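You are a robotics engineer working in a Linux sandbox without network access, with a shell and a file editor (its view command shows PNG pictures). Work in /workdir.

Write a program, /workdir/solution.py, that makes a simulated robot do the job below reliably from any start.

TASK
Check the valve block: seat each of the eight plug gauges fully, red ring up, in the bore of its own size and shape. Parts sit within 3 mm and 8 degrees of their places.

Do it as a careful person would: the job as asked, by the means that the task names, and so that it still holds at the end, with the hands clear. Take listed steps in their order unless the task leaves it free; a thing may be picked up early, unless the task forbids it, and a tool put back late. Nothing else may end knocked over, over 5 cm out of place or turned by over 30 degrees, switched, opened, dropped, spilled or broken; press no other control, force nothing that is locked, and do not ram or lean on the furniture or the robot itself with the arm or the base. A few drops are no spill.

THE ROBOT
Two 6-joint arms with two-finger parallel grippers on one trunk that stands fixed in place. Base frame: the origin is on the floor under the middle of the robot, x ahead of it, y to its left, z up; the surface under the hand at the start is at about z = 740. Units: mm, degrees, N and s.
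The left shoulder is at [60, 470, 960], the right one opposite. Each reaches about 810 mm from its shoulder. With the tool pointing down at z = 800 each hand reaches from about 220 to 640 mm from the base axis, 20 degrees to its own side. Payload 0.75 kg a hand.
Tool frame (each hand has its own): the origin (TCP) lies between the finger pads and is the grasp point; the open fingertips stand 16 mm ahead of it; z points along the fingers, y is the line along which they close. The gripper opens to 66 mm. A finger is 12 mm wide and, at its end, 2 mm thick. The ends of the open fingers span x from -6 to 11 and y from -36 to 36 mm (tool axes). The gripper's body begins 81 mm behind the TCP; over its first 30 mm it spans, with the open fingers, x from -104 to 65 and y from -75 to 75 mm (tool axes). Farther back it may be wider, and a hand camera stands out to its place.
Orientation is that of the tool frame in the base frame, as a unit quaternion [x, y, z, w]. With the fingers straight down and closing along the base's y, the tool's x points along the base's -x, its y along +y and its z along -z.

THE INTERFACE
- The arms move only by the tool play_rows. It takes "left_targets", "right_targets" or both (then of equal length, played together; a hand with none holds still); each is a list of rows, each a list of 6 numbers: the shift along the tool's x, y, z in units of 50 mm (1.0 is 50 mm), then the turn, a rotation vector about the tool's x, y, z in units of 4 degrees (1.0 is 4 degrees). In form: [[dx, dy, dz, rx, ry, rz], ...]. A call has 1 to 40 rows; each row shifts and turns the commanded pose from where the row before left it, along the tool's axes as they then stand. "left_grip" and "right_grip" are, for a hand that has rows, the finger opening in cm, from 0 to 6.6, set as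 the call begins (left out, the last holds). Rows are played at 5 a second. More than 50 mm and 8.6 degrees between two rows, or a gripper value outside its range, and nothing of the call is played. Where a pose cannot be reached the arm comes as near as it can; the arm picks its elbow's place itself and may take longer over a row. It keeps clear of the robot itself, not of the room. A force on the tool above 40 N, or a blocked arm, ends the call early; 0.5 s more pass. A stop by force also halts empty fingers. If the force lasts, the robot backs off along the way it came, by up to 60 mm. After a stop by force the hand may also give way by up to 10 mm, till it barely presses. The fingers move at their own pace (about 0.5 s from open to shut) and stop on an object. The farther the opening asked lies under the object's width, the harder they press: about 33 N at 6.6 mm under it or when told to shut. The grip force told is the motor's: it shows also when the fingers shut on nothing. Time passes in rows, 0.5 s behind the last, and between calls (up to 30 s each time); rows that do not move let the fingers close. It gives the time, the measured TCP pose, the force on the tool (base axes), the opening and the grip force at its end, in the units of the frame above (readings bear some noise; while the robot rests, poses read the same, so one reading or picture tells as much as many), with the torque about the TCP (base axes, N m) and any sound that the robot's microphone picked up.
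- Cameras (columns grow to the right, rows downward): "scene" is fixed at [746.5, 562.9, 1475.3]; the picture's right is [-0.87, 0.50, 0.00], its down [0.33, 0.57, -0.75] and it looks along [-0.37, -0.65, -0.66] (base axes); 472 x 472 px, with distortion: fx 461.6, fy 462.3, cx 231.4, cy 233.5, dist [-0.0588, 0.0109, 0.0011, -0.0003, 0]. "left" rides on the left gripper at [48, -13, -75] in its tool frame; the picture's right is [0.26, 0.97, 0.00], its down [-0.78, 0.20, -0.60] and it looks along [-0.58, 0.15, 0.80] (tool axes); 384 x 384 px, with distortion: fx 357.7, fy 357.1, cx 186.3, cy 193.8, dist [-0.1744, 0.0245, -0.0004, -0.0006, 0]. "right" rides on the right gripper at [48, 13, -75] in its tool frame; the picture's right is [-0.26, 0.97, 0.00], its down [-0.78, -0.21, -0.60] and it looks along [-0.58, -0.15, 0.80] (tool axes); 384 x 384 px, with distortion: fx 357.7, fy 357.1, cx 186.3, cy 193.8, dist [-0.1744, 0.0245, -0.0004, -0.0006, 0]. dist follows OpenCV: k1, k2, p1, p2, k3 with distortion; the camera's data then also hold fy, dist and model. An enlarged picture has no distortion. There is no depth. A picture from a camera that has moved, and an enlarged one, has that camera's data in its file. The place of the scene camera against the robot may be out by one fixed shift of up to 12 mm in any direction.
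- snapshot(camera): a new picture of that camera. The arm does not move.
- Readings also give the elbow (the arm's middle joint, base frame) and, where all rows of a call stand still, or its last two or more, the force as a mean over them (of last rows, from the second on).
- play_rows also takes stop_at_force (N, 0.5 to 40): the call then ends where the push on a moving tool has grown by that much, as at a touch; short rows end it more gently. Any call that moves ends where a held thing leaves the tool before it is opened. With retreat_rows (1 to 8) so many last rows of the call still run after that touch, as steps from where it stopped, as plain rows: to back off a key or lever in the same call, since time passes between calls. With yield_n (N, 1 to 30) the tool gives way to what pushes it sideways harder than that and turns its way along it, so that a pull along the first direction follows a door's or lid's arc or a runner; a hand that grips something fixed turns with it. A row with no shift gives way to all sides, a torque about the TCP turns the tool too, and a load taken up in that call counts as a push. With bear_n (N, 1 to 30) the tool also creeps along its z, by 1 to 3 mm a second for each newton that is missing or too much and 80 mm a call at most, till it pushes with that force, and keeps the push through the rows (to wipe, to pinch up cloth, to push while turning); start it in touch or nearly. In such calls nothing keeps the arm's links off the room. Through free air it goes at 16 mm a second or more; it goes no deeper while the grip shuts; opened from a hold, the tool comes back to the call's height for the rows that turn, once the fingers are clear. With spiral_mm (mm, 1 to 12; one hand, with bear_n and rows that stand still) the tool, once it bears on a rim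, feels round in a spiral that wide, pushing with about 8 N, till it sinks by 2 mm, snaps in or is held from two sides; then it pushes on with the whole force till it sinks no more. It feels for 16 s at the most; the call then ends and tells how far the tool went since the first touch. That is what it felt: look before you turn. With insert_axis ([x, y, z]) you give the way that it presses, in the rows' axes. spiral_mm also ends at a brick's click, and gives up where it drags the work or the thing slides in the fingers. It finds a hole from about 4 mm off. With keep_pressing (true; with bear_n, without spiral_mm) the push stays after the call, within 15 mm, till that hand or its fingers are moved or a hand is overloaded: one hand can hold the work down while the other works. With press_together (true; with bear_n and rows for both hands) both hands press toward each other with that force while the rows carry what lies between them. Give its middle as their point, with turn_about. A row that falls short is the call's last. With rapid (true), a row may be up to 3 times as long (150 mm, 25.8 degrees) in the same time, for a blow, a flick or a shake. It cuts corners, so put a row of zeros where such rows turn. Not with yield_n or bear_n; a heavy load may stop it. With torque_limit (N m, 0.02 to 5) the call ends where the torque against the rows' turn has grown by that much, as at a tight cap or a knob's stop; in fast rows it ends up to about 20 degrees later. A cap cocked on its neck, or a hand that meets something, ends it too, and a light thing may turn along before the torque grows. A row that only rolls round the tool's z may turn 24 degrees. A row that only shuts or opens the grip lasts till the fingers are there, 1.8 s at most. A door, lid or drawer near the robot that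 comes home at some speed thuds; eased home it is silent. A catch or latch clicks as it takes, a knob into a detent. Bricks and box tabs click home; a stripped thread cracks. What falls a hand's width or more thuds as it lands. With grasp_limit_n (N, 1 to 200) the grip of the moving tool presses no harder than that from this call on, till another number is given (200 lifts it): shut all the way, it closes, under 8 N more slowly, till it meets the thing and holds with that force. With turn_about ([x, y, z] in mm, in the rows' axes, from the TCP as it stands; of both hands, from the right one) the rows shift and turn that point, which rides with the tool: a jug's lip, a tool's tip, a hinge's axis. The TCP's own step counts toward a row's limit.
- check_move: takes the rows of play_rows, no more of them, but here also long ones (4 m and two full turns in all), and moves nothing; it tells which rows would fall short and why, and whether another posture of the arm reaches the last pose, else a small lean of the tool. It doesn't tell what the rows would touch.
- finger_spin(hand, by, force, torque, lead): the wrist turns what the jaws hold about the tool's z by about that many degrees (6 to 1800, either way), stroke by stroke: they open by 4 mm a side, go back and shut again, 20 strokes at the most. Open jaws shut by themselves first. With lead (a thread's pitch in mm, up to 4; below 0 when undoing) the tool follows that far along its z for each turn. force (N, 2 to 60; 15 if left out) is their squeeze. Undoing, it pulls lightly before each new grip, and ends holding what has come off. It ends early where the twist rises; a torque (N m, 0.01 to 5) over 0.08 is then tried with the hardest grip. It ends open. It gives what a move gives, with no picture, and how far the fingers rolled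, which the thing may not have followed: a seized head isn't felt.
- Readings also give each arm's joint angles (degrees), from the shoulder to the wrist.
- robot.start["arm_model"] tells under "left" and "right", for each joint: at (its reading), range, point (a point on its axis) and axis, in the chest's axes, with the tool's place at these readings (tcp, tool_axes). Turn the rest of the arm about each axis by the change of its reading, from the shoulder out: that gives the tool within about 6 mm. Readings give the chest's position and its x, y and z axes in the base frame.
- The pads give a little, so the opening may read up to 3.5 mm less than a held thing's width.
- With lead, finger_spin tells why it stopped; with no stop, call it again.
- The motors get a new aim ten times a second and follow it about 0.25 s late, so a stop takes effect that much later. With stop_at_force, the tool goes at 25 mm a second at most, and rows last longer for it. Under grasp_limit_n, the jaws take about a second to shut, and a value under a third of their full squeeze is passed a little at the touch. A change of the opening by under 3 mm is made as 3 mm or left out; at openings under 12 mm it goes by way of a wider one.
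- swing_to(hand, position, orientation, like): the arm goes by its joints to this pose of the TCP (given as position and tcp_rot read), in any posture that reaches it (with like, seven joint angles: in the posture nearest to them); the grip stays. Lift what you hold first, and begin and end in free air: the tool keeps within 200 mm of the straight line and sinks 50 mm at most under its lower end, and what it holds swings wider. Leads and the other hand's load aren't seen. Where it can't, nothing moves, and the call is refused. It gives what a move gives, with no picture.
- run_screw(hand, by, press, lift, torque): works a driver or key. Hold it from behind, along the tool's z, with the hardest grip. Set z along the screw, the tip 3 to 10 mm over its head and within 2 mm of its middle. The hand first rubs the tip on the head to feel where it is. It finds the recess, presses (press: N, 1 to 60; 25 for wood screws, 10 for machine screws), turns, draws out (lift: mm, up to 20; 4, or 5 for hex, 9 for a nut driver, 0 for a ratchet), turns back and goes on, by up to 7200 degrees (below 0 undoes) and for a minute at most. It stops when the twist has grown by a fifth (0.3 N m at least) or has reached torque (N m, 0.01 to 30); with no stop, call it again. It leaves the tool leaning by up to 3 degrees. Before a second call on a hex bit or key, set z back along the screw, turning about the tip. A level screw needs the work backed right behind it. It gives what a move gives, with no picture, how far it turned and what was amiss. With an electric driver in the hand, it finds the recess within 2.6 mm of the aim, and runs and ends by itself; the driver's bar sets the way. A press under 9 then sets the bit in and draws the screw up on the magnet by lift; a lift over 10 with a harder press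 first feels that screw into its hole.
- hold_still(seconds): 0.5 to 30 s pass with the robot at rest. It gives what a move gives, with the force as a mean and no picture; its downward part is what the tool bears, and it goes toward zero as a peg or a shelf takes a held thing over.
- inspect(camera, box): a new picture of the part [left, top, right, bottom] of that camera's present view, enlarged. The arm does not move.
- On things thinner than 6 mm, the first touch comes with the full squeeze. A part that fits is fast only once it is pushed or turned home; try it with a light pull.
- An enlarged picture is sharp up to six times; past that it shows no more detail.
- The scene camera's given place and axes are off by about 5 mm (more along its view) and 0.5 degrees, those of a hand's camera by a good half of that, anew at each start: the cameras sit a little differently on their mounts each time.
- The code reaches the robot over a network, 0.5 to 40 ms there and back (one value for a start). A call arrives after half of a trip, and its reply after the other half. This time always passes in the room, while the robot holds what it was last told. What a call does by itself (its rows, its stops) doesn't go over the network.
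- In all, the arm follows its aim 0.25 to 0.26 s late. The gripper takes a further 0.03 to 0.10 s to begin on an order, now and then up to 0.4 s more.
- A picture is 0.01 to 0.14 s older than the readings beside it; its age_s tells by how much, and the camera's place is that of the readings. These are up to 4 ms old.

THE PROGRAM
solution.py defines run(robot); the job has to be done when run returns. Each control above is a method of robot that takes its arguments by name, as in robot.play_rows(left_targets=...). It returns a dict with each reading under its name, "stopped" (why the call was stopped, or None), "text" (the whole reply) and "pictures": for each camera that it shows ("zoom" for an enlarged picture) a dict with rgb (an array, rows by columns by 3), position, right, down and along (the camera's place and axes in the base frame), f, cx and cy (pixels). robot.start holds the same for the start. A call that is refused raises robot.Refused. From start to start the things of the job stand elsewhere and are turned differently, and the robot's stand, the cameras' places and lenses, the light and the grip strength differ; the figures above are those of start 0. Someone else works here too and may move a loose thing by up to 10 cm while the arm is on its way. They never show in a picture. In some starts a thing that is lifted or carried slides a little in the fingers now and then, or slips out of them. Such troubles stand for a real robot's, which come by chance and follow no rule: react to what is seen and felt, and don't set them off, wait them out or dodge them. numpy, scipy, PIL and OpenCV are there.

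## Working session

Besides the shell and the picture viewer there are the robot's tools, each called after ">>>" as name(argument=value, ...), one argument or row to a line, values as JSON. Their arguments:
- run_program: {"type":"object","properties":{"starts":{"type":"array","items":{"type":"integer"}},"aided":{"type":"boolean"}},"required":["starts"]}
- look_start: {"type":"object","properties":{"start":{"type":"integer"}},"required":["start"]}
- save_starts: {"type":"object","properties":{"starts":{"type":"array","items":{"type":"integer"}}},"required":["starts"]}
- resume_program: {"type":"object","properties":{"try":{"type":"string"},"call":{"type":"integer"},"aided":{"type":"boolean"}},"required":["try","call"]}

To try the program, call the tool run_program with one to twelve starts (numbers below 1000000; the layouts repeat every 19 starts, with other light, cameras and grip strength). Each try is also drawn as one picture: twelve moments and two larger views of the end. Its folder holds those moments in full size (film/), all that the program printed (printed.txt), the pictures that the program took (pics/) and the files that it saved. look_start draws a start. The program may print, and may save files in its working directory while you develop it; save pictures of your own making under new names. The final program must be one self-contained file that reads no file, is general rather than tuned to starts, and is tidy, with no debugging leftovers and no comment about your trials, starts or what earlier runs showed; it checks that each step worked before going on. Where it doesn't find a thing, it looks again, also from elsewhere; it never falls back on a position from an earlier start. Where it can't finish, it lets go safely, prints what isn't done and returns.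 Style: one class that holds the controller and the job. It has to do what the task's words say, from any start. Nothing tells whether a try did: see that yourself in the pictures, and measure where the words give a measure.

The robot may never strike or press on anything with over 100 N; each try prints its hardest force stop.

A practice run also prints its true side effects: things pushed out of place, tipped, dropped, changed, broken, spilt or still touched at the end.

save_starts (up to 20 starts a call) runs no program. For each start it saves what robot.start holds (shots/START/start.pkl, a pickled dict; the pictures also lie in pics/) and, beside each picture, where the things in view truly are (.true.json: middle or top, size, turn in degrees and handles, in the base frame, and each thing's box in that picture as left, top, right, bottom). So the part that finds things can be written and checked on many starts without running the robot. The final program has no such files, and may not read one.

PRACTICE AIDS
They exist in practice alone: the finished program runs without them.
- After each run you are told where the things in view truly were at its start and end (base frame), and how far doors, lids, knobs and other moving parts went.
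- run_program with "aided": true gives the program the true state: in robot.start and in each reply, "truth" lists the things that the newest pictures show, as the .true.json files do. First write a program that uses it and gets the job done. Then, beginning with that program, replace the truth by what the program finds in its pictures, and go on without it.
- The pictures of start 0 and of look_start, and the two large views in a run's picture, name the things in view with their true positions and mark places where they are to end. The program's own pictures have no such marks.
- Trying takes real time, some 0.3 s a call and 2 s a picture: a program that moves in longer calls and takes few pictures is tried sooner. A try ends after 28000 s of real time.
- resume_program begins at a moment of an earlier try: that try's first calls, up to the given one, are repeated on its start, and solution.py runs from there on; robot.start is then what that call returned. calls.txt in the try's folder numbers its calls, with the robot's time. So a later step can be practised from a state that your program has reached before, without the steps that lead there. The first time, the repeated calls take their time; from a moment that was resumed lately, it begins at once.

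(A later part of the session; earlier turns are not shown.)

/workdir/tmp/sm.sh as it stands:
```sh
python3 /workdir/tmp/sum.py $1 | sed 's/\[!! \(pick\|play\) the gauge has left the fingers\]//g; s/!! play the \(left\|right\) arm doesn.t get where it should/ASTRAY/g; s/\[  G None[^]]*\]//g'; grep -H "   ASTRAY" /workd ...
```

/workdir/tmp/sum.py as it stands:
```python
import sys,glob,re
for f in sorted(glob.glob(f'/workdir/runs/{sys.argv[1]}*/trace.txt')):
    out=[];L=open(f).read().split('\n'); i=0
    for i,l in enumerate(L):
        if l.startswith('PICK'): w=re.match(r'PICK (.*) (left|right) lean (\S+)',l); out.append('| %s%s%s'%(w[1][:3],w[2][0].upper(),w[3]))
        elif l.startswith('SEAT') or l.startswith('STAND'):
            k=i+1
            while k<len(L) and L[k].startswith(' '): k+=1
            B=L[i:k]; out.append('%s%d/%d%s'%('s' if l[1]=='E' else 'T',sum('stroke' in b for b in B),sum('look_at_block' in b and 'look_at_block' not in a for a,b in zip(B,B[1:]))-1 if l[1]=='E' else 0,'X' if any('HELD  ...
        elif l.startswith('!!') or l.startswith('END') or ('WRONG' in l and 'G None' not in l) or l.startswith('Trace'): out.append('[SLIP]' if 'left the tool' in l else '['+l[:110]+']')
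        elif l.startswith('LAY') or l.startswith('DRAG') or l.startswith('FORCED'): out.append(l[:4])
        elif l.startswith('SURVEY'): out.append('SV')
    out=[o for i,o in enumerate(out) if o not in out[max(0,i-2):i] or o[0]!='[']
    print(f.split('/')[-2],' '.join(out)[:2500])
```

>>> run_program(
  starts=[76,77,78,79,80,81,82,83,84,85],
  aided=true,
)

```text
start 76: the program ran to its end; ended at 624 s after 697 calls; force stops 0; side effects: none; picture: runs/054_start76/film.png
truly, at the start (base frame, mm): square plug gauge middle [481.0, 199.0, 781.0], turned 107.0 degrees; small round plug gauge middle [662.0, -86.0, 781.0], turned -6.0 degrees; triangle plug gauge middle [362.0, -108.0, 781.0], turned -114.0 degrees; large round plug gauge middle [350.0, 11.0, 781.0], turned 89.0 degrees; medium round plug gauge middle [346.0, -159.0, 781.0], turned 128.0 degrees; flat plug gauge middle [398.0, -161.0, 781.0], turned 172.0 degrees; hexagon plug gauge middle [396.0, -34.0, 781.0], turned -2.0 degrees; half round plug gauge middle [713.0, -187.0, 781.0], turned -45.0 degrees; gauge holder middle [508.0, 93.0, 748.0], turned -90.0 degrees; brown mailer right inner wall middle [440.0, 320.0, 741.0], turned to 0.0 degrees (shut 90.0, open 0.0); brown mailer right wall top middle [440.0, 347.0, 741.0], turned to 0.0 degrees (shut 90.0, open 0.0); brown mailer right front ear middle [364.0, 380.0, 741.0], turned to -0.0 degrees (shut 90.0, open 0.0); gauge holder middle [508.0, -217.0, 748.0], turned -90.0 degrees; valve block middle [498.0, -62.0, 753.0], turned -90.0 degrees; brown mailer right outer wall middle [440.0, 375.0, 741.0], turned to -0.0 degrees (shut 90.0, open 0.0); gauge block case middle [603.0, 278.0, 752.0], turned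 -4.0 degrees
truly, at the end (base frame, mm): square plug gauge middle [521.0, -131.0, 789.0], turned -150.0 degrees; small round plug gauge middle [475.0, -85.0, 789.0], turned -12.0 degrees; triangle plug gauge middle [521.0, 7.0, 789.0], turned -170.0 degrees; large round plug gauge middle [475.0, 7.0, 789.0], turned 107.0 degrees; medium round plug gauge middle [521.0, -85.0, 789.0], turned 122.0 degrees; flat plug gauge middle [475.0, -39.0, 789.0], turned -35.0 degrees; hexagon plug gauge middle [475.0, -131.0, 789.0], turned -10.0 degrees; half round plug gauge middle [521.0, -39.0, 789.0], turned 55.0 degrees; brown mailer left front ear middle [364.0, 596.0, 741.0], turned to -0.0 degrees (shut 90.0, open 0.0); brown mailer front wall middle [363.0, 488.0, 741.0], turned to 0.0 degrees (shut 90.0, open 0.0); brown mailer left outer wall middle [440.0, 601.0, 741.0], turned to -0.0 degrees (shut 90.0, open 0.0); brown mailer left wall top middle [440.0, 629.0, 741.0], turned to 0.0 degrees (shut 90.0, open 0.0); brown mailer middle [440.0, 488.0, 741.0], turned -90.0 degrees; brown mailer left inner wall middle [440.0, 656.0, 741.0], turned to 0.0 degrees (shut 90.0, open 0.0); brown mailer right front ear middle [364.0, 380.0, 741.0], turned to -0.0 degrees (shut 90.0, open 0.0); brown mailer left back ear middle [516.0, 596.0, 741.0], turned to 0.0 degrees (shut 90.0, open 0.0)
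truly, parts that move: brown mailer right inner wall turns from 90 (shut) to 0 (open) degrees: 0 at the start, 0 to 0 on the way, 0 at the end; brown mailer right wall top turns from 90 (shut) to 0 (open) degrees: 0 at the start, 0 to 0 on the way, 0 at the end; brown mailer right front ear turns from 90 (shut) to 0 (open) degrees: -0 at the start, -0 to -0 on the way, -0 at the end; brown mailer right outer wall turns from 90 (shut) to 0 (open) degrees: -0 at the start, -0 to -0 on the way, -0 at the end; brown mailer left front ear turns from 90 (shut) to 0 (open) degrees: -0 at the start, -0 to -0 on the way, -0 at the end; brown mailer front wall turns from 90 (shut) to 0 (open) degrees: 0 at the start, 0 to 0 on the way, 0 at the end; brown mailer left outer wall turns from 90 (shut) to 0 (open) degrees: -0 at the start, -0 to -0 on the way, -0 at the end; brown mailer left wall top turns from 90 (shut) to 0 (open) degrees: 0 at the start, 0 to 0 on the way, 0 at the end
All eight gauges are seated.
END t=623 c=697 pictures 265 cpu 58

start 77: the program ran to its end; ended at 401 s after 454 calls; force stops 0; side effects: none; picture: runs/054_start77/film.png
truly, at the start (base frame, mm): square plug gauge middle [324.0, 149.0, 781.0], turned 176.0 degrees; small round plug gauge middle [363.0, -57.0, 781.0], turned -34.0 degrees; triangle plug gauge middle [522.0, 135.0, 781.0], turned -133.0 degrees; large round plug gauge middle [308.0, -77.0, 781.0], turned 4.0 degrees; medium round plug gauge middle [325.0, -230.0, 781.0], turned -98.0 degrees; flat plug gauge middle [632.0, -201.0, 781.0], turned -19.0 degrees; hexagon plug gauge middle [588.0, -128.0, 781.0], turned -162.0 degrees; half round plug gauge middle [323.0, -134.0, 781.0], turned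 18.0 degrees; valve block middle [448.0, -112.0, 753.0], turned -90.0 degrees; gauge holder middle [458.0, -267.0, 748.0], turned -90.0 degrees; gauge holder middle [458.0, 43.0, 748.0], turned -90.0 degrees; brown mailer right inner wall middle [390.0, 270.0, 741.0], turned to 0.0 degrees (shut 90.0, open 0.0); brown mailer right wall top middle [390.0, 297.0, 741.0], turned to 0.0 degrees (shut 90.0, open 0.0); brown mailer right front ear middle [314.0, 330.0, 741.0], turned to -0.0 degrees (shut 90.0, open 0.0); brown mailer right outer wall middle [390.0, 325.0, 741.0], turned to -0.0 degrees (shut 90.0, open 0.0); gauge block case middle [553.0, 228.0, 752.0], turned -4.0 degrees
truly, at the end (base frame, mm): square plug gauge middle [471.0, -181.0, 789.0], turned -150.0 degrees; small round plug gauge middle [425.0, -135.0, 789.0], turned -105.0 degrees; triangle plug gauge middle [471.0, -43.0, 789.0], turned -170.0 degrees; large round plug gauge middle [425.0, -43.0, 789.0], turned -2.0 degrees; medium round plug gauge middle [471.0, -135.0, 789.0], turned -142.0 degrees; flat plug gauge middle [425.0, -89.0, 789.0], turned -35.0 degrees; hexagon plug gauge middle [425.0, -181.0, 789.0], turned -130.0 degrees; half round plug gauge middle [471.0, -89.0, 789.0], turned 55.0 degrees; brown mailer left outer wall middle [390.0, 551.0, 741.0], turned to -0.0 degrees (shut 90.0, open 0.0); brown mailer front wall middle [313.0, 438.0, 741.0], turned to 0.0 degrees (shut 90.0, open 0.0); brown mailer left back ear middle [466.0, 546.0, 741.0], turned to 0.0 degrees (shut 90.0, open 0.0); brown mailer middle [390.0, 438.0, 741.0], turned -90.0 degrees; brown mailer back wall middle [467.0, 438.0, 741.0], turned to -0.0 degrees (shut 90.0, open 0.0); brown mailer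 right front ear middle [314.0, 330.0, 741.0], turned to -0.0 degrees (shut 90.0, open 0.0); brown mailer right outer wall middle [390.0, 325.0, 741.0], turned to -0.0 degrees (shut 90.0, open 0.0); brown mailer lid middle [542.0, 438.0, 741.0], turned to -0.0 degrees (shut 90.0, open 0.0)
truly, parts that move: brown mailer right inner wall turns from 90 (shut) to 0 (open) degrees: 0 at the start, 0 to 0 on the way, 0 at the end; brown mailer right wall top turns from 90 (shut) to 0 (open) degrees: 0 at the start, 0 to 0 on the way, 0 at the end; brown mailer right front ear turns from 90 (shut) to 0 (open) degrees: -0 at the start, -0 to -0 on the way, -0 at the end; brown mailer right outer wall turns from 90 (shut) to 0 (open) degrees: -0 at the start, -0 to -0 on the way, -0 at the end; brown mailer left outer wall turns from 90 (shut) to 0 (open) degrees: -0 at the start, -0 to -0 on the way, -0 at the end; brown mailer front wall turns from 90 (shut) to 0 (open) degrees: 0 at the start, 0 to 0 on the way, 0 at the end; brown mailer left back ear turns from 90 (shut) to 0 (open) degrees: 0 at the start, 0 to 0 on the way, 0 at the end; brown mailer back wall turns from 90 (shut) to 0 (open) degrees: -0 at the start, -0 to -0 on the way, -0 at the end
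All eight gauges are seated.
END t=400 c=454 pictures 197 cpu 32

start 78: the program ran to its end; ended at 507 s after 567 calls; force stops 0; side effects: none; picture: runs/054_start78/film.png
truly, at the start (base frame, mm): square plug gauge middle [359.0, 18.0, 781.0], turned 136.0 degrees; small round plug gauge middle [433.0, 222.0, 781.0], turned -54.0 degrees; triangle plug gauge middle [314.0, 104.0, 781.0], turned 8.0 degrees; large round plug gauge middle [347.0, -78.0, 781.0], turned 60.0 degrees; medium round plug gauge middle [599.0, -217.0, 781.0], turned -86.0 degrees; flat plug gauge middle [292.0, 11.0, 781.0], turned 73.0 degrees; hexagon plug gauge middle [598.0, -57.0, 781.0], turned 22.0 degrees; half round plug gauge middle [558.0, 13.0, 781.0], turned -43.0 degrees; gauge holder middle [458.0, 143.0, 748.0], turned -90.0 degrees; valve block middle [448.0, -12.0, 753.0], turned -90.0 degrees; brown mailer right inner wall middle [390.0, 370.0, 741.0], turned to 0.0 degrees (shut 90.0, open 0.0); gauge holder middle [458.0, -167.0, 748.0], turned -90.0 degrees; brown mailer right wall top middle [390.0, 397.0, 741.0], turned to 0.0 degrees (shut 90.0, open 0.0); gauge block case middle [553.0, 328.0, 752.0], turned -4.0 degrees; brown mailer right front ear middle [314.0, 430.0, 741.0], turned to -0.0 degrees (shut 90.0, open 0.0); brown mailer right outer wall middle [390.0, 425.0, 741.0], turned to -0.0 degrees (shut 90.0, open 0.0)
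truly, at the end (base frame, mm): square plug gauge middle [471.0, -81.0, 789.0], turned 120.0 degrees; small round plug gauge middle [425.0, -35.0, 789.0], turned 62.0 degrees; triangle plug gauge middle [471.0, 57.0, 789.0], turned 70.0 degrees; large round plug gauge middle [425.0, 57.0, 789.0], turned 74.0 degrees; medium round plug gauge middle [471.0, -35.0, 789.0], turned -61.0 degrees; flat plug gauge middle [425.0, 11.0, 789.0], turned 145.0 degrees; hexagon plug gauge middle [425.0, -81.0, 789.0], turned 50.0 degrees; half round plug gauge middle [471.0, 11.0, 789.0], turned 55.0 degrees; brown mailer front wall middle [313.0, 538.0, 741.0], turned to 0.0 degrees (shut 90.0, open 0.0); brown mailer middle [390.0, 538.0, 741.0], turned -90.0 degrees; brown mailer right front ear middle [314.0, 430.0, 741.0], turned to -0.0 degrees (shut 90.0, open 0.0); brown mailer right outer wall middle [390.0, 425.0, 741.0], turned to -0.0 degrees (shut 90.0, open 0.0); brown mailer back wall middle [467.0, 538.0, 741.0], turned to -0.0 degrees (shut 90.0, open 0.0); brown mailer right wall top middle [390.0, 397.0, 741.0], turned to 0.0 degrees (shut 90.0, open 0.0); brown mailer right back ear middle [466.0, 430.0, 741.0], turned to 0.0 degrees (shut 90.0, open 0.0); brown mailer right inner wall middle [390.0, 370.0, 741.0], turned to 0.0 degrees (shut 90.0, open 0.0)
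truly, parts that move: brown mailer right inner wall turns from 90 (shut) to 0 (open) degrees: 0 at the start, 0 to 0 on the way, 0 at the end; brown mailer right wall top turns from 90 (shut) to 0 (open) degrees: 0 at the start, 0 to 0 on the way, 0 at the end; brown mailer right front ear turns from 90 (shut) to 0 (open) degrees: -0 at the start, -0 to -0 on the way, -0 at the end; brown mailer right outer wall turns from 90 (shut) to 0 (open) degrees: -0 at the start, -0 to -0 on the way, -0 at the end; brown mailer front wall turns from 90 (shut) to 0 (open) degrees: 0 at the start, 0 to 0 on the way, 0 at the end; brown mailer back wall turns from 90 (shut) to 0 (open) degrees: -0 at the start, -0 to -0 on the way, -0 at the end; brown mailer right back ear turns from 90 (shut) to 0 (open) degrees: 0 at the start, 0 to 0 on the way, 0 at the end; brown mailer right lid wing turns from 90 (shut) to 0 (open) degrees: 0 at the start, 0 to 0 on the way, 0 at the end
Looking again: the left arm was stopped: stopped in row 5 (left hand): the held thing left the tool; the commanded pose is now the measured one
Looking again: the gauge has left the fingers
All eight gauges are seated.
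END t=506 c=567 pictures 253 cpu 45

start 79: the program ran to its end; ended at 455 s after 459 calls; force stops 0; side effects: none; picture: runs/054_start79/film.png
truly, at the start (base frame, mm): square plug gauge middle [488.0, 127.0, 781.0], turned -151.0 degrees; small round plug gauge middle [649.0, -124.0, 781.0], turned -15.0 degrees; triangle plug gauge middle [301.0, -97.0, 781.0], turned -109.0 degrees; large round plug gauge middle [562.0, -164.0, 781.0], turned 12.0 degrees; medium round plug gauge middle [328.0, -327.0, 781.0], turned -97.0 degrees; flat plug gauge middle [502.0, -81.0, 781.0], turned -65.0 degrees; hexagon plug gauge middle [491.0, -335.0, 781.0], turned 52.0 degrees; half round plug gauge middle [511.0, -200.0, 781.0], turned -137.0 degrees; gauge holder middle [408.0, 43.0, 748.0], turned -90.0 degrees; valve block middle [398.0, -112.0, 753.0], turned -90.0 degrees; gauge holder middle [408.0, -267.0, 748.0], turned -90.0 degrees; brown mailer right inner wall middle [340.0, 270.0, 741.0], turned to 0.0 degrees (shut 90.0, open 0.0); brown mailer right wall top middle [340.0, 297.0, 741.0], turned to 0.0 degrees (shut 90.0, open 0.0); gauge block case middle [503.0, 228.0, 752.0], turned -4.0 degrees; brown mailer right outer wall middle [340.0, 325.0, 741.0], turned to -0.0 degrees (shut 90.0, open 0.0); brown mailer right front ear middle [264.0, 330.0, 741.0], turned to -0.0 degrees (shut 90.0, open 0.0)
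truly, at the end (base frame, mm): square plug gauge middle [421.0, -181.0, 789.0], turned 30.0 degrees; small round plug gauge middle [375.0, -135.0, 789.0], turned -100.0 degrees; triangle plug gauge middle [421.0, -43.0, 789.0], turned 70.0 degrees; large round plug gauge middle [375.0, -43.0, 789.0], turned 25.0 degrees; medium round plug gauge middle [421.0, -135.0, 789.0], turned 175.0 degrees; flat plug gauge middle [375.0, -89.0, 789.0], turned -36.0 degrees; hexagon plug gauge middle [375.0, -181.0, 789.0], turned 170.0 degrees; half round plug gauge middle [421.0, -89.0, 789.0], turned 55.0 degrees; brown mailer front wall middle [263.0, 438.0, 741.0], turned to 0.0 degrees (shut 90.0, open 0.0); brown mailer back wall middle [417.0, 438.0, 741.0], turned to -0.0 degrees (shut 90.0, open 0.0); brown mailer lid middle [492.0, 438.0, 741.0], turned to -0.0 degrees (shut 90.0, open 0.0); brown mailer right front ear middle [264.0, 330.0, 741.0], turned to -0.0 degrees (shut 90.0, open 0.0); brown mailer right outer wall middle [340.0, 325.0, 741.0], turned to -0.0 degrees (shut 90.0, open 0.0); brown mailer right back ear middle [416.0, 330.0, 741.0], turned to 0.0 degrees (shut 90.0, open 0.0); brown mailer right wall top middle [340.0, 297.0, 741.0], turned to 0.0 degrees (shut 90.0, open 0.0); brown mailer tuck flap middle [564.0, 438.0, 741.0], turned to -0.0 degrees (shut 90.0, open 0.0)
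truly, parts that move: brown mailer right inner wall turns from 90 (shut) to 0 (open) degrees: 0 at the start, 0 to 0 on the way, 0 at the end; brown mailer right wall top turns from 90 (shut) to 0 (open) degrees: 0 at the start, 0 to 0 on the way, 0 at the end; brown mailer right outer wall turns from 90 (shut) to 0 (open) degrees: -0 at the start, -0 to -0 on the way, -0 at the end; brown mailer right front ear turns from 90 (shut) to 0 (open) degrees: -0 at the start, -0 to -0 on the way, -0 at the end; brown mailer front wall turns from 90 (shut) to 0 (open) degrees: 0 at the start, 0 to 0 on the way, 0 at the end; brown mailer back wall turns from 90 (shut) to 0 (open) degrees: -0 at the start, -0 to -0 on the way, -0 at the end; brown mailer lid turns from 90 (shut) to 0 (open) degrees: -0 at the start, -0 to -0 on the way, -0 at the end; brown mailer right back ear turns from 90 (shut) to 0 (open) degrees: 0 at the start, 0 to 0 on the way, 0 at the end
All eight gauges are seated.
END t=454 c=459 pictures 210 cpu 53

start 80: the program ran to its end; ended at 397 s after 440 calls; force stops 0; side effects: none; picture: runs/054_start80/film.png
truly, at the start (base frame, mm): square plug gauge middle [357.0, 288.0, 781.0], turned -26.0 degrees; small round plug gauge middle [419.0, 269.0, 781.0], turned -18.0 degrees; triangle plug gauge middle [523.0, 55.0, 781.0], turned 15.0 degrees; large round plug gauge middle [292.0, 270.0, 781.0], turned -113.0 degrees; medium round plug gauge middle [339.0, -183.0, 781.0], turned 39.0 degrees; flat plug gauge middle [238.0, -29.0, 781.0], turned -138.0 degrees; hexagon plug gauge middle [524.0, -50.0, 781.0], turned -12.0 degrees; half round plug gauge middle [597.0, 91.0, 781.0], turned 102.0 degrees; gauge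 holder middle [408.0, 193.0, 748.0], turned -90.0 degrees; valve block middle [398.0, 38.0, 753.0], turned -90.0 degrees; gauge holder middle [408.0, -117.0, 748.0], turned -90.0 degrees; gauge block case middle [503.0, 378.0, 752.0], turned -4.0 degrees; brown mailer right inner wall middle [340.0, 420.0, 741.0], turned to 0.0 degrees (shut 90.0, open 0.0); brown mailer right wall top middle [340.0, 447.0, 741.0], turned to 0.0 degrees (shut 90.0, open 0.0); brown mailer right outer wall middle [340.0, 475.0, 741.0], turned to -0.0 degrees (shut 90.0, open 0.0); brown mailer right back ear middle [415.0, 481.0, 741.0], turned to 0.0 degrees (shut 90.0, open 0.0)
truly, at the end (base frame, mm): square plug gauge middle [421.0, -31.0, 789.0], turned -60.0 degrees; small round plug gauge middle [375.0, 15.0, 789.0], turned -47.0 degrees; triangle plug gauge middle [421.0, 107.0, 789.0], turned -50.0 degrees; large round plug gauge middle [375.0, 107.0, 789.0], turned -129.0 degrees; medium round plug gauge middle [421.0, 15.0, 789.0], turned 59.0 degrees; flat plug gauge middle [375.0, 61.0, 789.0], turned -35.0 degrees; hexagon plug gauge middle [375.0, -31.0, 789.0], turned -10.0 degrees; half round plug gauge middle [421.0, 61.0, 789.0], turned 55.0 degrees; brown mailer front wall middle [263.0, 588.0, 741.0], turned to 0.0 degrees (shut 90.0, open 0.0); brown mailer middle [340.0, 588.0, 741.0], turned -90.0 degrees; brown mailer right front ear middle [264.0, 481.0, 741.0], turned to -0.0 degrees (shut 90.0, open 0.0); brown mailer right outer wall middle [340.0, 475.0, 741.0], turned to -0.0 degrees (shut 90.0, open 0.0); brown mailer left front ear middle [264.0, 696.0, 741.0], turned to -0.0 degrees (shut 90.0, open 0.0); brown mailer right wall top middle [340.0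, 447.0, 741.0], turned to 0.0 degrees (shut 90.0, open 0.0); brown mailer back wall middle [417.0, 588.0, 741.0], turned to -0.0 degrees (shut 90.0, open 0.0); brown mailer left outer wall middle [340.0, 701.0, 741.0], turned to -0.0 degrees (shut 90.0, open 0.0)
truly, parts that move: brown mailer right inner wall turns from 90 (shut) to 0 (open) degrees: 0 at the start, 0 to 0 on the way, 0 at the end; brown mailer right wall top turns from 90 (shut) to 0 (open) degrees: 0 at the start, 0 to 0 on the way, 0 at the end; brown mailer right outer wall turns from 90 (shut) to 0 (open) degrees: -0 at the start, -0 to -0 on the way, -0 at the end; brown mailer right back ear turns from 90 (shut) to 0 (open) degrees: 0 at the start, 0 to 0 on the way, 0 at the end; brown mailer front wall turns from 90 (shut) to 0 (open) degrees: 0 at the start, 0 to 0 on the way, 0 at the end; brown mailer back wall turns from 90 (shut) to 0 (open) degrees: -0 at the start, -0 to -0 on the way, -0 at the end; brown mailer left front ear turns from 90 (shut) to 0 (open) degrees: -0 at the start, -0 to -0 on the way, -0 at the end; brown mailer left outer wall turns from 90 (shut) to 0 (open) degrees: -0 at the start, -0 to -0 on the way, -0 at the end
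All eight gauges are seated.
END t=397 c=440 pictures 192 cpu 32

start 81: the program ran to its end; ended at 511 s after 496 calls; force stops 0; side effects: none; picture: runs/054_start81/film.png
truly, at the start (base frame, mm): square plug gauge middle [570.0, 81.0, 781.0], turned 32.0 degrees; small round plug gauge middle [311.0, -100.0, 781.0], turned -91.0 degrees; triangle plug gauge middle [319.0, 67.0, 781.0], turned -86.0 degrees; large round plug gauge middle [657.0, 10.0, 781.0], turned 13.0 degrees; medium round plug gauge middle [280.0, -141.0, 781.0], turned -168.0 degrees; flat plug gauge middle [628.0, -270.0, 781.0], turned -53.0 degrees; hexagon plug gauge middle [472.0, -377.0, 781.0], turned -11.0 degrees; half round plug gauge middle [557.0, -172.0, 781.0], turned -146.0 degrees; valve block middle [448.0, -162.0, 753.0], turned -90.0 degrees; gauge holder middle [458.0, -7.0, 748.0], turned -90.0 degrees; gauge holder middle [458.0, -317.0, 748.0], turned -90.0 degrees; brown mailer right inner wall middle [390.0, 220.0, 741.0], turned to 0.0 degrees (shut 90.0, open 0.0); brown mailer right wall top middle [390.0, 247.0, 741.0], turned to 0.0 degrees (shut 90.0, open 0.0); brown mailer right outer wall middle [390.0, 275.0, 741.0], turned to -0.0 degrees (shut 90.0, open 0.0); brown mailer right front ear middle [314.0, 281.0, 741.0], turned to -0.0 degrees (shut 90.0, open 0.0); gauge block case middle [553.0, 178.0, 752.0], turned -4.0 degrees
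truly, at the end (base frame, mm): square plug gauge middle [471.0, -231.0, 789.0], turned -60.0 degrees; small round plug gauge middle [425.0, -185.0, 789.0], turned 133.0 degrees; triangle plug gauge middle [471.0, -93.0, 789.0], turned -50.0 degrees; large round plug gauge middle [425.0, -93.0, 789.0], turned 152.0 degrees; medium round plug gauge middle [471.0, -185.0, 789.0], turned -178.0 degrees; flat plug gauge middle [425.0, -139.0, 789.0], turned -35.0 degrees; hexagon plug gauge middle [425.0, -231.0, 789.0], turned -10.0 degrees; half round plug gauge middle [471.0, -139.0, 789.0], turned 55.0 degrees; brown mailer left front ear middle [314.0, 496.0, 741.0], turned to -0.0 degrees (shut 90.0, open 0.0); brown mailer left inner wall middle [390.0, 556.0, 741.0], turned to 0.0 degrees (shut 90.0, open 0.0); brown mailer left wall top middle [390.0, 529.0, 741.0], turned to 0.0 degrees (shut 90.0, open 0.0); brown mailer left outer wall middle [390.0, 501.0, 741.0], turned to -0.0 degrees (shut 90.0, open 0.0); brown mailer front wall middle [313.0, 388.0, 741.0], turned to 0.0 degrees (shut 90.0, open 0.0); brown mailer left back ear middle [465.0, 496.0, 741.0], turned to 0.0 degrees (shut 90.0, open 0.0); brown mailer middle [390.0, 388.0, 741.0], turned -90.0 degrees; label feeder middle [564.0, 628.0, 777.0], turned -90.0 degrees
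truly, parts that move: brown mailer right inner wall turns from 90 (shut) to 0 (open) degrees: 0 at the start, 0 to 0 on the way, 0 at the end; brown mailer right wall top turns from 90 (shut) to 0 (open) degrees: 0 at the start, 0 to 0 on the way, 0 at the end; brown mailer right outer wall turns from 90 (shut) to 0 (open) degrees: -0 at the start, -0 to -0 on the way, -0 at the end; brown mailer right front ear turns from 90 (shut) to 0 (open) degrees: -0 at the start, -0 to -0 on the way, -0 at the end; brown mailer left front ear turns from 90 (shut) to 0 (open) degrees: -0 at the start, -0 to -0 on the way, -0 at the end; brown mailer left inner wall turns from 90 (shut) to 0 (open) degrees: 0 at the start, 0 to 0 on the way, 0 at the end; brown mailer left wall top turns from 90 (shut) to 0 (open) degrees: 0 at the start, 0 to 0 on the way, 0 at the end; brown mailer left outer wall turns from 90 (shut) to 0 (open) degrees: -0 at the start, -0 to -0 on the way, -0 at the end
All eight gauges are seated.
END t=510 c=496 pictures 206 cpu 69

start 82: the program ran to its end; ended at 853 s after 903 calls; force stops 0; side effects: none; picture: runs/054_start82/film.png
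truly, at the start (base frame, mm): square plug gauge middle [345.0, 117.0, 781.0], turned 77.0 degrees; small round plug gauge middle [584.0, 15.0, 781.0], turned -7.0 degrees; triangle plug gauge middle [388.0, 166.0, 781.0], turned 116.0 degrees; large round plug gauge middle [365.0, 60.0, 781.0], turned -157.0 degrees; medium round plug gauge middle [393.0, 4.0, 781.0], turned 92.0 degrees; flat plug gauge middle [701.0, -222.0, 781.0], turned 105.0 degrees; hexagon plug gauge middle [541.0, -280.0, 781.0], turned 58.0 degrees; half round plug gauge middle [643.0, -84.0, 781.0], turned 115.0 degrees; gauge holder middle [508.0, -217.0, 748.0], turned -90.0 degrees; valve block middle [498.0, -62.0, 753.0], turned -90.0 degrees; gauge holder middle [508.0, 93.0, 748.0], turned -90.0 degrees; brown mailer right inner wall middle [440.0, 320.0, 741.0], turned to 0.0 degrees (shut 90.0, open 0.0); brown mailer right wall top middle [440.0, 347.0, 741.0], turned to 0.0 degrees (shut 90.0, open 0.0); brown mailer right front ear middle [364.0, 380.0, 741.0], turned to -0.0 degrees (shut 90.0, open 0.0); brown mailer right outer wall middle [440.0, 375.0, 741.0], turned to -0.0 degrees (shut 90.0, open 0.0); gauge block case middle [603.0, 278.0, 752.0], turned -4.0 degrees
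truly, at the end (base frame, mm): square plug gauge middle [521.0, -131.0, 789.0], turned 30.0 degrees; small round plug gauge middle [475.0, -85.0, 789.0], turned 34.0 degrees; triangle plug gauge middle [521.0, 7.0, 789.0], turned -170.0 degrees; large round plug gauge middle [475.0, 7.0, 789.0], turned -148.0 degrees; medium round plug gauge middle [521.0, -85.0, 789.0], turned 80.0 degrees; flat plug gauge middle [475.0, -39.0, 789.0], turned 145.0 degrees; hexagon plug gauge middle [475.0, -131.0, 789.0], turned 109.0 degrees; half round plug gauge middle [521.0, -39.0, 789.0], turned 55.0 degrees; brown mailer front wall middle [363.0, 488.0, 741.0], turned to 0.0 degrees (shut 90.0, open 0.0); brown mailer middle [440.0, 488.0, 741.0], turned -90.0 degrees; brown mailer right front ear middle [364.0, 380.0, 741.0], turned to -0.0 degrees (shut 90.0, open 0.0); brown mailer back wall middle [517.0, 488.0, 741.0], turned to -0.0 degrees (shut 90.0, open 0.0); brown mailer right outer wall middle [440.0, 375.0, 741.0], turned to -0.0 degrees (shut 90.0, open 0.0); brown mailer right wall top middle [440.0, 347.0, 741.0], turned to 0.0 degrees (shut 90.0, open 0.0); brown mailer right inner wall middle [440.0, 320.0, 741.0], turned to 0.0 degrees (shut 90.0, open 0.0); brown mailer right back ear middle [516.0, 380.0, 741.0], turned to 0.0 degrees (shut 90.0, open 0.0)
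truly, parts that move: brown mailer right inner wall turns from 90 (shut) to 0 (open) degrees: 0 at the start, 0 to 0 on the way, 0 at the end; brown mailer right wall top turns from 90 (shut) to 0 (open) degrees: 0 at the start, 0 to 0 on the way, 0 at the end; brown mailer right front ear turns from 90 (shut) to 0 (open) degrees: -0 at the start, -0 to -0 on the way, -0 at the end; brown mailer right outer wall turns from 90 (shut) to 0 (open) degrees: -0 at the start, -0 to -0 on the way, -0 at the end; brown mailer front wall turns from 90 (shut) to 0 (open) degrees: 0 at the start, 0 to 0 on the way, 0 at the end; brown mailer back wall turns from 90 (shut) to 0 (open) degrees: -0 at the start, -0 to -0 on the way, -0 at the end; brown mailer right back ear turns from 90 (shut) to 0 (open) degrees: 0 at the start, 0 to 0 on the way, 0 at the end; brown mailer lid turns from 90 (shut) to 0 (open) degrees: -0 at the start, -0 to -0 on the way, -0 at the end
Looking again: the right arm was stopped: stopped in row 10 (right hand): the held thing left the tool; the commanded pose is now the measured one
Looking again: the gauge has left the fingers
All eight gauges are seated.
END t=852 c=903 pictures 384 cpu 77

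start 83: the program ran to its end; ended at 569 s after 615 calls; force stops 0; side effects: none; picture: runs/054_start83/film.png
truly, at the start (base frame, mm): square plug gauge middle [474.0, 140.0, 781.0], turned 128.0 degrees; small round plug gauge middle [671.0, -17.0, 781.0], turned -18.0 degrees; triangle plug gauge middle [686.0, -180.0, 781.0], turned 45.0 degrees; large round plug gauge middle [373.0, 133.0, 781.0], turned 7.0 degrees; medium round plug gauge middle [586.0, -199.0, 781.0], turned 58.0 degrees; flat plug gauge middle [363.0, -42.0, 781.0], turned -120.0 degrees; hexagon plug gauge middle [352.0, -228.0, 781.0], turned 92.0 degrees; half round plug gauge middle [361.0, -160.0, 781.0], turned 123.0 degrees; gauge holder middle [508.0, 43.0, 748.0], turned -90.0 degrees; valve block middle [498.0, -112.0, 753.0], turned -90.0 degrees; brown mailer right inner wall middle [440.0, 270.0, 741.0], turned to 0.0 degrees (shut 90.0, open 0.0); brown mailer right wall top middle [440.0, 297.0, 741.0], turned to 0.0 degrees (shut 90.0, open 0.0); brown mailer right front ear middle [364.0, 331.0, 741.0], turned to -0.0 degrees (shut 90.0, open 0.0); brown mailer right outer wall middle [440.0, 325.0, 741.0], turned to -0.0 degrees (shut 90.0, open 0.0); gauge holder middle [508.0, -267.0, 748.0], turned -90.0 degrees; gauge block case middle [603.0, 228.0, 752.0], turned -4.0 degrees
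truly, at the end (base frame, mm): square plug gauge middle [521.0, -181.0, 789.0], turned 120.0 degrees; small round plug gauge middle [475.0, -135.0, 789.0], turned 85.0 degrees; triangle plug gauge middle [521.0, -43.0, 789.0], turned 70.0 degrees; large round plug gauge middle [475.0, -43.0, 789.0], turned -121.0 degrees; medium round plug gauge middle [521.0, -135.0, 789.0], turned 64.0 degrees; flat plug gauge middle [475.0, -89.0, 789.0], turned 145.0 degrees; hexagon plug gauge middle [475.0, -181.0, 789.0], turned 50.0 degrees; half round plug gauge middle [521.0, -89.0, 789.0], turned 55.0 degrees; brown mailer left front ear middle [364.0, 546.0, 741.0], turned to -0.0 degrees (shut 90.0, open 0.0); brown mailer left wall top middle [440.0, 579.0, 741.0], turned to 0.0 degrees (shut 90.0, open 0.0); brown mailer left inner wall middle [440.0, 606.0, 741.0], turned to 0.0 degrees (shut 90.0, open 0.0); brown mailer left outer wall middle [440.0, 551.0, 741.0], turned to -0.0 degrees (shut 90.0, open 0.0); brown mailer front wall middle [363.0, 438.0, 741.0], turned to 0.0 degrees (shut 90.0, open 0.0); brown mailer middle [440.0, 438.0, 741.0], turned -90.0 degrees; brown mailer left back ear middle [515.0, 546.0, 741.0], turned to 0.0 degrees (shut 90.0, open 0.0); brown mailer right front ear middle [364.0, 331.0, 741.0], turned to -0.0 degrees (shut 90.0, open 0.0)
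truly, parts that move: brown mailer right inner wall turns from 90 (shut) to 0 (open) degrees: 0 at the start, 0 to 0 on the way, 0 at the end; brown mailer right wall top turns from 90 (shut) to 0 (open) degrees: 0 at the start, 0 to 0 on the way, 0 at the end; brown mailer right front ear turns from 90 (shut) to 0 (open) degrees: -0 at the start, -0 to -0 on the way, -0 at the end; brown mailer right outer wall turns from 90 (shut) to 0 (open) degrees: -0 at the start, -0 to -0 on the way, -0 at the end; brown mailer left front ear turns from 90 (shut) to 0 (open) degrees: -0 at the start, -0 to -0 on the way, -0 at the end; brown mailer left wall top turns from 90 (shut) to 0 (open) degrees: 0 at the start, 0 to 0 on the way, 0 at the end; brown mailer left outer wall turns from 90 (shut) to 0 (open) degrees: -0 at the start, -0 to -0 on the way, -0 at the end; brown mailer front wall turns from 90 (shut) to 0 (open) degrees: 0 at the start, 0 to 0 on the way, 0 at the end
All eight gauges are seated.
END t=568 c=615 pictures 245 cpu 62

start 84: the program ran to its end; ended at 489 s after 501 calls; force stops 0; side effects: none; picture: runs/054_start84/film.png
truly, at the start (base frame, mm): square plug gauge middle [253.0, 36.0, 781.0], turned 41.0 degrees; small round plug gauge middle [629.0, 159.0, 781.0], turned -69.0 degrees; triangle plug gauge middle [425.0, 291.0, 781.0], turned -68.0 degrees; large round plug gauge middle [317.0, 134.0, 781.0], turned -165.0 degrees; medium round plug gauge middle [303.0, -163.0, 781.0], turned 61.0 degrees; flat plug gauge middle [629.0, 22.0, 781.0], turned -94.0 degrees; hexagon plug gauge middle [306.0, -38.0, 781.0], turned 158.0 degrees; half round plug gauge middle [557.0, -149.0, 781.0], turned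 40.0 degrees; gauge holder middle [408.0, 193.0, 748.0], turned -90.0 degrees; gauge holder middle [408.0, -117.0, 748.0], turned -90.0 degrees; valve block middle [398.0, 38.0, 753.0], turned -90.0 degrees; gauge block case middle [503.0, 378.0, 752.0], turned -4.0 degrees; brown mailer right inner wall middle [340.0, 420.0, 741.0], turned to 0.0 degrees (shut 90.0, open 0.0); brown mailer right wall top middle [340.0, 447.0, 741.0], turned to 0.0 degrees (shut 90.0, open 0.0); brown mailer right outer wall middle [340.0, 475.0, 741.0], turned to -0.0 degrees (shut 90.0, open 0.0); brown mailer right back ear middle [416.0, 480.0, 741.0], turned to 0.0 degrees (shut 90.0, open 0.0)
truly, at the end (base frame, mm): square plug gauge middle [421.0, -31.0, 789.0], turned -60.0 degrees; small round plug gauge middle [375.0, 15.0, 789.0], turned -100.0 degrees; triangle plug gauge middle [421.0, 107.0, 789.0], turned -50.0 degrees; large round plug gauge middle [375.0, 107.0, 789.0], turned 60.0 degrees; medium round plug gauge middle [421.0, 15.0, 789.0], turned 63.0 degrees; flat plug gauge middle [375.0, 61.0, 789.0], turned -35.0 degrees; hexagon plug gauge middle [375.0, -31.0, 789.0], turned -70.0 degrees; half round plug gauge middle [421.0, 61.0, 789.0], turned 55.0 degrees; brown mailer middle [340.0, 588.0, 741.0], turned -90.0 degrees; brown mailer front wall middle [263.0, 588.0, 741.0], turned to 0.0 degrees (shut 90.0, open 0.0); brown mailer right front ear middle [264.0, 480.0, 741.0], turned to -0.0 degrees (shut 90.0, open 0.0); brown mailer right outer wall middle [340.0, 475.0, 741.0], turned to -0.0 degrees (shut 90.0, open 0.0); brown mailer back wall middle [417.0, 588.0, 741.0], turned to -0.0 degrees (shut 90.0, open 0.0); brown mailer right wall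 top middle [340.0, 447.0, 741.0], turned to 0.0 degrees (shut 90.0, open 0.0); brown mailer right back ear middle [416.0, 480.0, 741.0], turned to 0.0 degrees (shut 90.0, open 0.0); brown mailer right inner wall middle [340.0, 420.0, 741.0], turned to 0.0 degrees (shut 90.0, open 0.0)
truly, parts that move: brown mailer right inner wall turns from 90 (shut) to 0 (open) degrees: 0 at the start, 0 to 0 on the way, 0 at the end; brown mailer right wall top turns from 90 (shut) to 0 (open) degrees: 0 at the start, 0 to 0 on the way, 0 at the end; brown mailer right outer wall turns from 90 (shut) to 0 (open) degrees: -0 at the start, -0 to -0 on the way, -0 at the end; brown mailer right back ear turns from 90 (shut) to 0 (open) degrees: 0 at the start, 0 to 0 on the way, 0 at the end; brown mailer front wall turns from 90 (shut) to 0 (open) degrees: 0 at the start, 0 to 0 on the way, 0 at the end; brown mailer right front ear turns from 90 (shut) to 0 (open) degrees: -0 at the start, -0 to -0 on the way, -0 at the end; brown mailer back wall turns from 90 (shut) to 0 (open) degrees: -0 at the start, -0 to -0 on the way, -0 at the end; brown mailer left front ear turns from 90 (shut) to 0 (open) degrees: -0 at the start, -0 to -0 on the way, -0 at the end
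All eight gauges are seated.
END t=488 c=501 pictures 205 cpu 51

start 85: the program ran to its end; ended at 602 s after 642 calls; force stops 0; side effects: none; picture: runs/054_start85/film.png
truly, at the start (base frame, mm): square plug gauge middle [541.0, -179.0, 781.0], turned 133.0 degrees; small round plug gauge middle [332.0, -22.0, 781.0], turned -43.0 degrees; triangle plug gauge middle [523.0, 130.0, 781.0], turned 95.0 degrees; large round plug gauge middle [374.0, 125.0, 781.0], turned -53.0 degrees; medium round plug gauge middle [297.0, -199.0, 781.0], turned -117.0 degrees; flat plug gauge middle [318.0, -332.0, 781.0], turned 0.0 degrees; hexagon plug gauge middle [652.0, -128.0, 781.0], turned -112.0 degrees; half round plug gauge middle [325.0, -70.0, 781.0], turned 115.0 degrees; gauge holder middle [458.0, -267.0, 748.0], turned -90.0 degrees; valve block middle [448.0, -112.0, 753.0], turned -90.0 degrees; gauge holder middle [458.0, 43.0, 748.0], turned -90.0 degrees; brown mailer right inner wall middle [390.0, 270.0, 741.0], turned to 0.0 degrees (shut 90.0, open 0.0); brown mailer right wall top middle [390.0, 297.0, 741.0], turned to 0.0 degrees (shut 90.0, open 0.0); gauge block case middle [553.0, 228.0, 752.0], turned -4.0 degrees; brown mailer right outer wall middle [390.0, 325.0, 741.0], turned to -0.0 degrees (shut 90.0, open 0.0); brown mailer right front ear middle [314.0, 330.0, 741.0], turned to -0.0 degrees (shut 90.0, open 0.0)
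truly, at the end (base frame, mm): square plug gauge middle [471.0, -181.0, 789.0], turned 120.0 degrees; small round plug gauge middle [425.0, -135.0, 789.0], turned -56.0 degrees; triangle plug gauge middle [471.0, -43.0, 789.0], turned -50.0 degrees; large round plug gauge middle [425.0, -43.0, 789.0], turned -62.0 degrees; medium round plug gauge middle [471.0, -135.0, 789.0], turned -127.0 degrees; flat plug gauge middle [425.0, -89.0, 789.0], turned 145.0 degrees; hexagon plug gauge middle [425.0, -181.0, 789.0], turned 170.0 degrees; half round plug gauge middle [471.0, -89.0, 789.0], turned 55.0 degrees; brown mailer front wall middle [313.0, 438.0, 741.0], turned to 0.0 degrees (shut 90.0, open 0.0); brown mailer middle [390.0, 438.0, 741.0], turned -90.0 degrees; brown mailer back wall middle [467.0, 438.0, 741.0], turned to -0.0 degrees (shut 90.0, open 0.0); brown mailer right front ear middle [314.0, 330.0, 741.0], turned to -0.0 degrees (shut 90.0, open 0.0); brown mailer right outer wall middle [390.0, 325.0, 741.0], turned to -0.0 degrees (shut 90.0, open 0.0); brown mailer lid middle [542.0, 438.0, 741.0], turned to -0.0 degrees (shut 90.0, open 0.0); brown mailer right wall top middle [390.0, 297.0, 741.0], turned to 0.0 degrees (shut 90.0, open 0.0); brown mailer right back ear middle [466.0, 330.0, 741.0], turned to 0.0 degrees (shut 90.0, open 0.0)
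truly, parts that move: brown mailer right inner wall turns from 90 (shut) to 0 (open) degrees: 0 at the start, 0 to 0 on the way, 0 at the end; brown mailer right wall top turns from 90 (shut) to 0 (open) degrees: 0 at the start, 0 to 0 on the way, 0 at the end; brown mailer right outer wall turns from 90 (shut) to 0 (open) degrees: -0 at the start, -0 to -0 on the way, -0 at the end; brown mailer right front ear turns from 90 (shut) to 0 (open) degrees: -0 at the start, -0 to -0 on the way, -0 at the end; brown mailer front wall turns from 90 (shut) to 0 (open) degrees: 0 at the start, 0 to 0 on the way, 0 at the end; brown mailer back wall turns from 90 (shut) to 0 (open) degrees: -0 at the start, -0 to -0 on the way, -0 at the end; brown mailer lid turns from 90 (shut) to 0 (open) degrees: -0 at the start, -0 to -0 on the way, -0 at the end; brown mailer right back ear turns from 90 (shut) to 0 (open) degrees: 0 at the start, 0 to 0 on the way, 0 at the end
Looking again: the left arm was stopped: stopped in row 7 (left hand): the held thing left the tool; the commanded pose is now the measured one
Looking again: the gauge has left the fingers
All eight gauges are seated.
END t=602 c=642 pictures 280 cpu 67
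```

```bash
cd /workdir; bash tmp/sm.sh 054 | cut -c1-900; grep -n "^PICK\|^SEAT\|^STAND\|^LAY\|^DRAG\|^SURVEY\|!!\|->" runs/054_start82/trace.txt | cut -c1-140
```

```text
054_start76 SV | halR52 T2/0 | halR25 s8/4 | medR20 s2/1 | triR30 s6/3 | smaR52 T2/0 | smaR20 s4/1 | squL30 T2/0 | squR20 s8/5 | hexR15 s2/1 | flaR20 s2/1 | larL25 s5/1 SV [END t=623 c=697 pictures 265 cpu 58]
054_start77 SV | triL30 s2/1 | halR15 s6/2 | flaR25 s3/2 | smaR0 s3/1 | medR0 s3/1 | larR20 s2/1 | squR30 s3/2 | hexR25 s4/1 SV [END t=400 c=454 pictures 197 cpu 32]
054_start78 SV | halL37 [SLIP]  SV | medR20 s4/1 | NonR65 T2/0 SV | halR25 s5/2 | hexR30 s3/2 | triL15 s3/1 | smaL25 s2/1 | flaL20 s4/3 | squR15 s2/1 | larL25 s2/1 SV [END t=506 c=567 pictures 253 cpu 45]
054_start79 SV | triR15 s2/1 | halR0 s4/2 | medR5 s2/1 | larR20 s2/1 | flaR20 s3/2 | hexR5 s2/1 | smaR30 s3/1 | squL25 T2/0 | squR0 s2/1 SV [END t=454 c=459 pictures 210 cpu 53]
054_start80 SV | squL20 s5/1 | medR20 s3/1 | halL25 s4/3 | smaL10 s2/1 | flaL20 s2/1 | triL20 s2/1 | larL10 s2/1 | hexR25 s4/1 SV [END t=397 c=440 pictures 192 cpu 32]
054_start81 SV | halR20 s3/1 | flaR20 s2/1 | smaR5 s3/1 | medR0 s2/1 | triR20 s3/2 | hexR5 s3/1 | squL37 T2/0 | squR0 s2/1 | larL56 T2/0 | larR20 s3/1 SV [END t=510 c=496 pictures 206 cpu 69]
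054_start82 SV | halR45 T2/0 | halR25 s8/4 | medR20 s2/1 | smaL45 T2/0 | triL25 s3/1 | squR25 s3/1 | flaR30 [SLIP]  SV | smaR20 s7/6 | hexR10 s4/2 | larL25 s2/1 DRAG DRAG SV DRAG SV DRAG SV DRAG SV DRAG DRAG SV | NonR-120 LAY  SV | NonL58 T2/0 SV | flaR20 s2/1 SV [END t=852 c=903 pictures 384 cpu 77]
054_start83 SV | smaR60 T2/0 | halR20 s4/1 | medR20 s3/1 | triR45 T2/0 | triR25 s3/1 | flaR15 s9/6 | smaR10 s2/1 | hexR0 s2/1 | larL30 s2/1 | squL20 T2/0 | squR10 s4/2 SV [END t=568 c=615 pictures 245 cpu 62]
054_start84 SV | halR25 s5/1 | medR20 s2/1 | squR15 s2/1 | smaL25 s2/1 | triL0 s3/2 | larL5 s3/1 | hexR10 s4/2 | flaL52 T2/0 | flaL5 s2/1 SV [END t=488 c=501 pictures 205 cpu 51]
054_start85 SV | triL30 s0/0 [SLIP]  SV | halR15 s4/1 | NonL65 T2/0 SV | triL30 s5/4 | medR15 s3/1 | flaR10 s2/1 | smaR10 s6/2 | squR20 s2/1 | larL25 s3/2 | hexR45 T2/0 | hexR10 s2/1 SV [END t=602 c=642 pictures 280 cpu 67]
1:SURVEY t=0 c=0
65:PICK half round right lean 45 az 1 [645.9 -76.9 740. ] t=28 c=34
76:STAND half round [ 587.9 -144.5  740. ] t=50 c=53
88:PICK half round right lean 25 az 8 [ 586.7 -143.5  740. ] t=75 c=78
99:SEAT half round t=93 c=90
142:  -> released
143:PICK medium round right lean 20 az -0 [395.9  12.2 740. ] t=145 c=169
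154:SEAT medium round t=161 c=181
176:  -> released
177:PICK small round left lean 45 az 0 [586.9  22.6 740. ] t=184 c=209
188:STAND small round [395.9  11.3 740. ] t=212 c=232
200:PICK triangle left lean 25 az -77 [390.7 173.9 740. ] t=237 c=257
211:SEAT triangle t=260 c=270
226:  -> released
227:PICK square right lean 25 az 18 [347.6 124.9 740. ] t=286 c=303
241:SEAT square t=313 c=320
256:  -> released
257:PICK flat right lean 30 az -2 [ 703.8 -215.1  740. ] t=337 c=353
267:!! play the right arm was stopped: stopped in row 10 (right hand): the held thing left the tool; the commanded pose is now the measured 
268:!! play the gauge has left the fingers
269:SURVEY t=357 c=370
293:PICK small round right lean 20 az 0 [396.9  10.4 740. ] t=362 c=385
304:SEAT small round t=380 c=396
356:  -> released
357:PICK hexagon right lean 10 az -29 [ 543.6 -272.6  740. ] t=434 c=489
368:SEAT hexagon t=449 c=501
389:  -> released
390:PICK large round left lean 25 az 3 [368.  68. 740.] t=478 c=547
402:SEAT large round t=499 c=560
416:  -> released
417:DRAG 36.0 [ 754.2 -205.4  744.7] right 108 t=518 c=588
419:DRAG 36.0 [ 744.9 -202.6  750.5] right 120 t=532 c=592
424:SURVEY t=553 c=608
436:DRAG 13.0 [ 704.1 -192.7  747.7] right 120 t=560 c=621
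441:SURVEY t=586 c=637
453:DRAG 13.0 [ 670.5 -175.7  749.1] right 120 t=593 c=650
456:SURVEY t=617 c=666
468:DRAG 13.0 [ 669.9 -153.6  749.7] right 120 t=625 c=679
472:SURVEY t=650 c=695
484:DRAG 13.0 [ 687.6 -171.7  749.6] right -105 t=658 c=708
486:DRAG 13.0 [ 686.5 -176.2  745.4] right -120 t=669 c=711
490:SURVEY t=687 c=726
502:PICK None right lean -120 az -175 [ 667.2 -223.1  746.8] t=697 c=739
508:LAY None t=724 c=756
509:SURVEY t=745 c=771
521:PICK None left lean 58 az 145 [342.1  71.9 747.2] t=754 c=784
527:STAND None [386.9  11.4 740. ] t=774 c=797
538:SURVEY t=802 c=829
553:PICK flat right lean 20 az 31 [390.1  11.3 740. ] t=810 c=848
564:SEAT flat t=828 c=863
578:  -> released
579:SURVEY t=847 c=892
```

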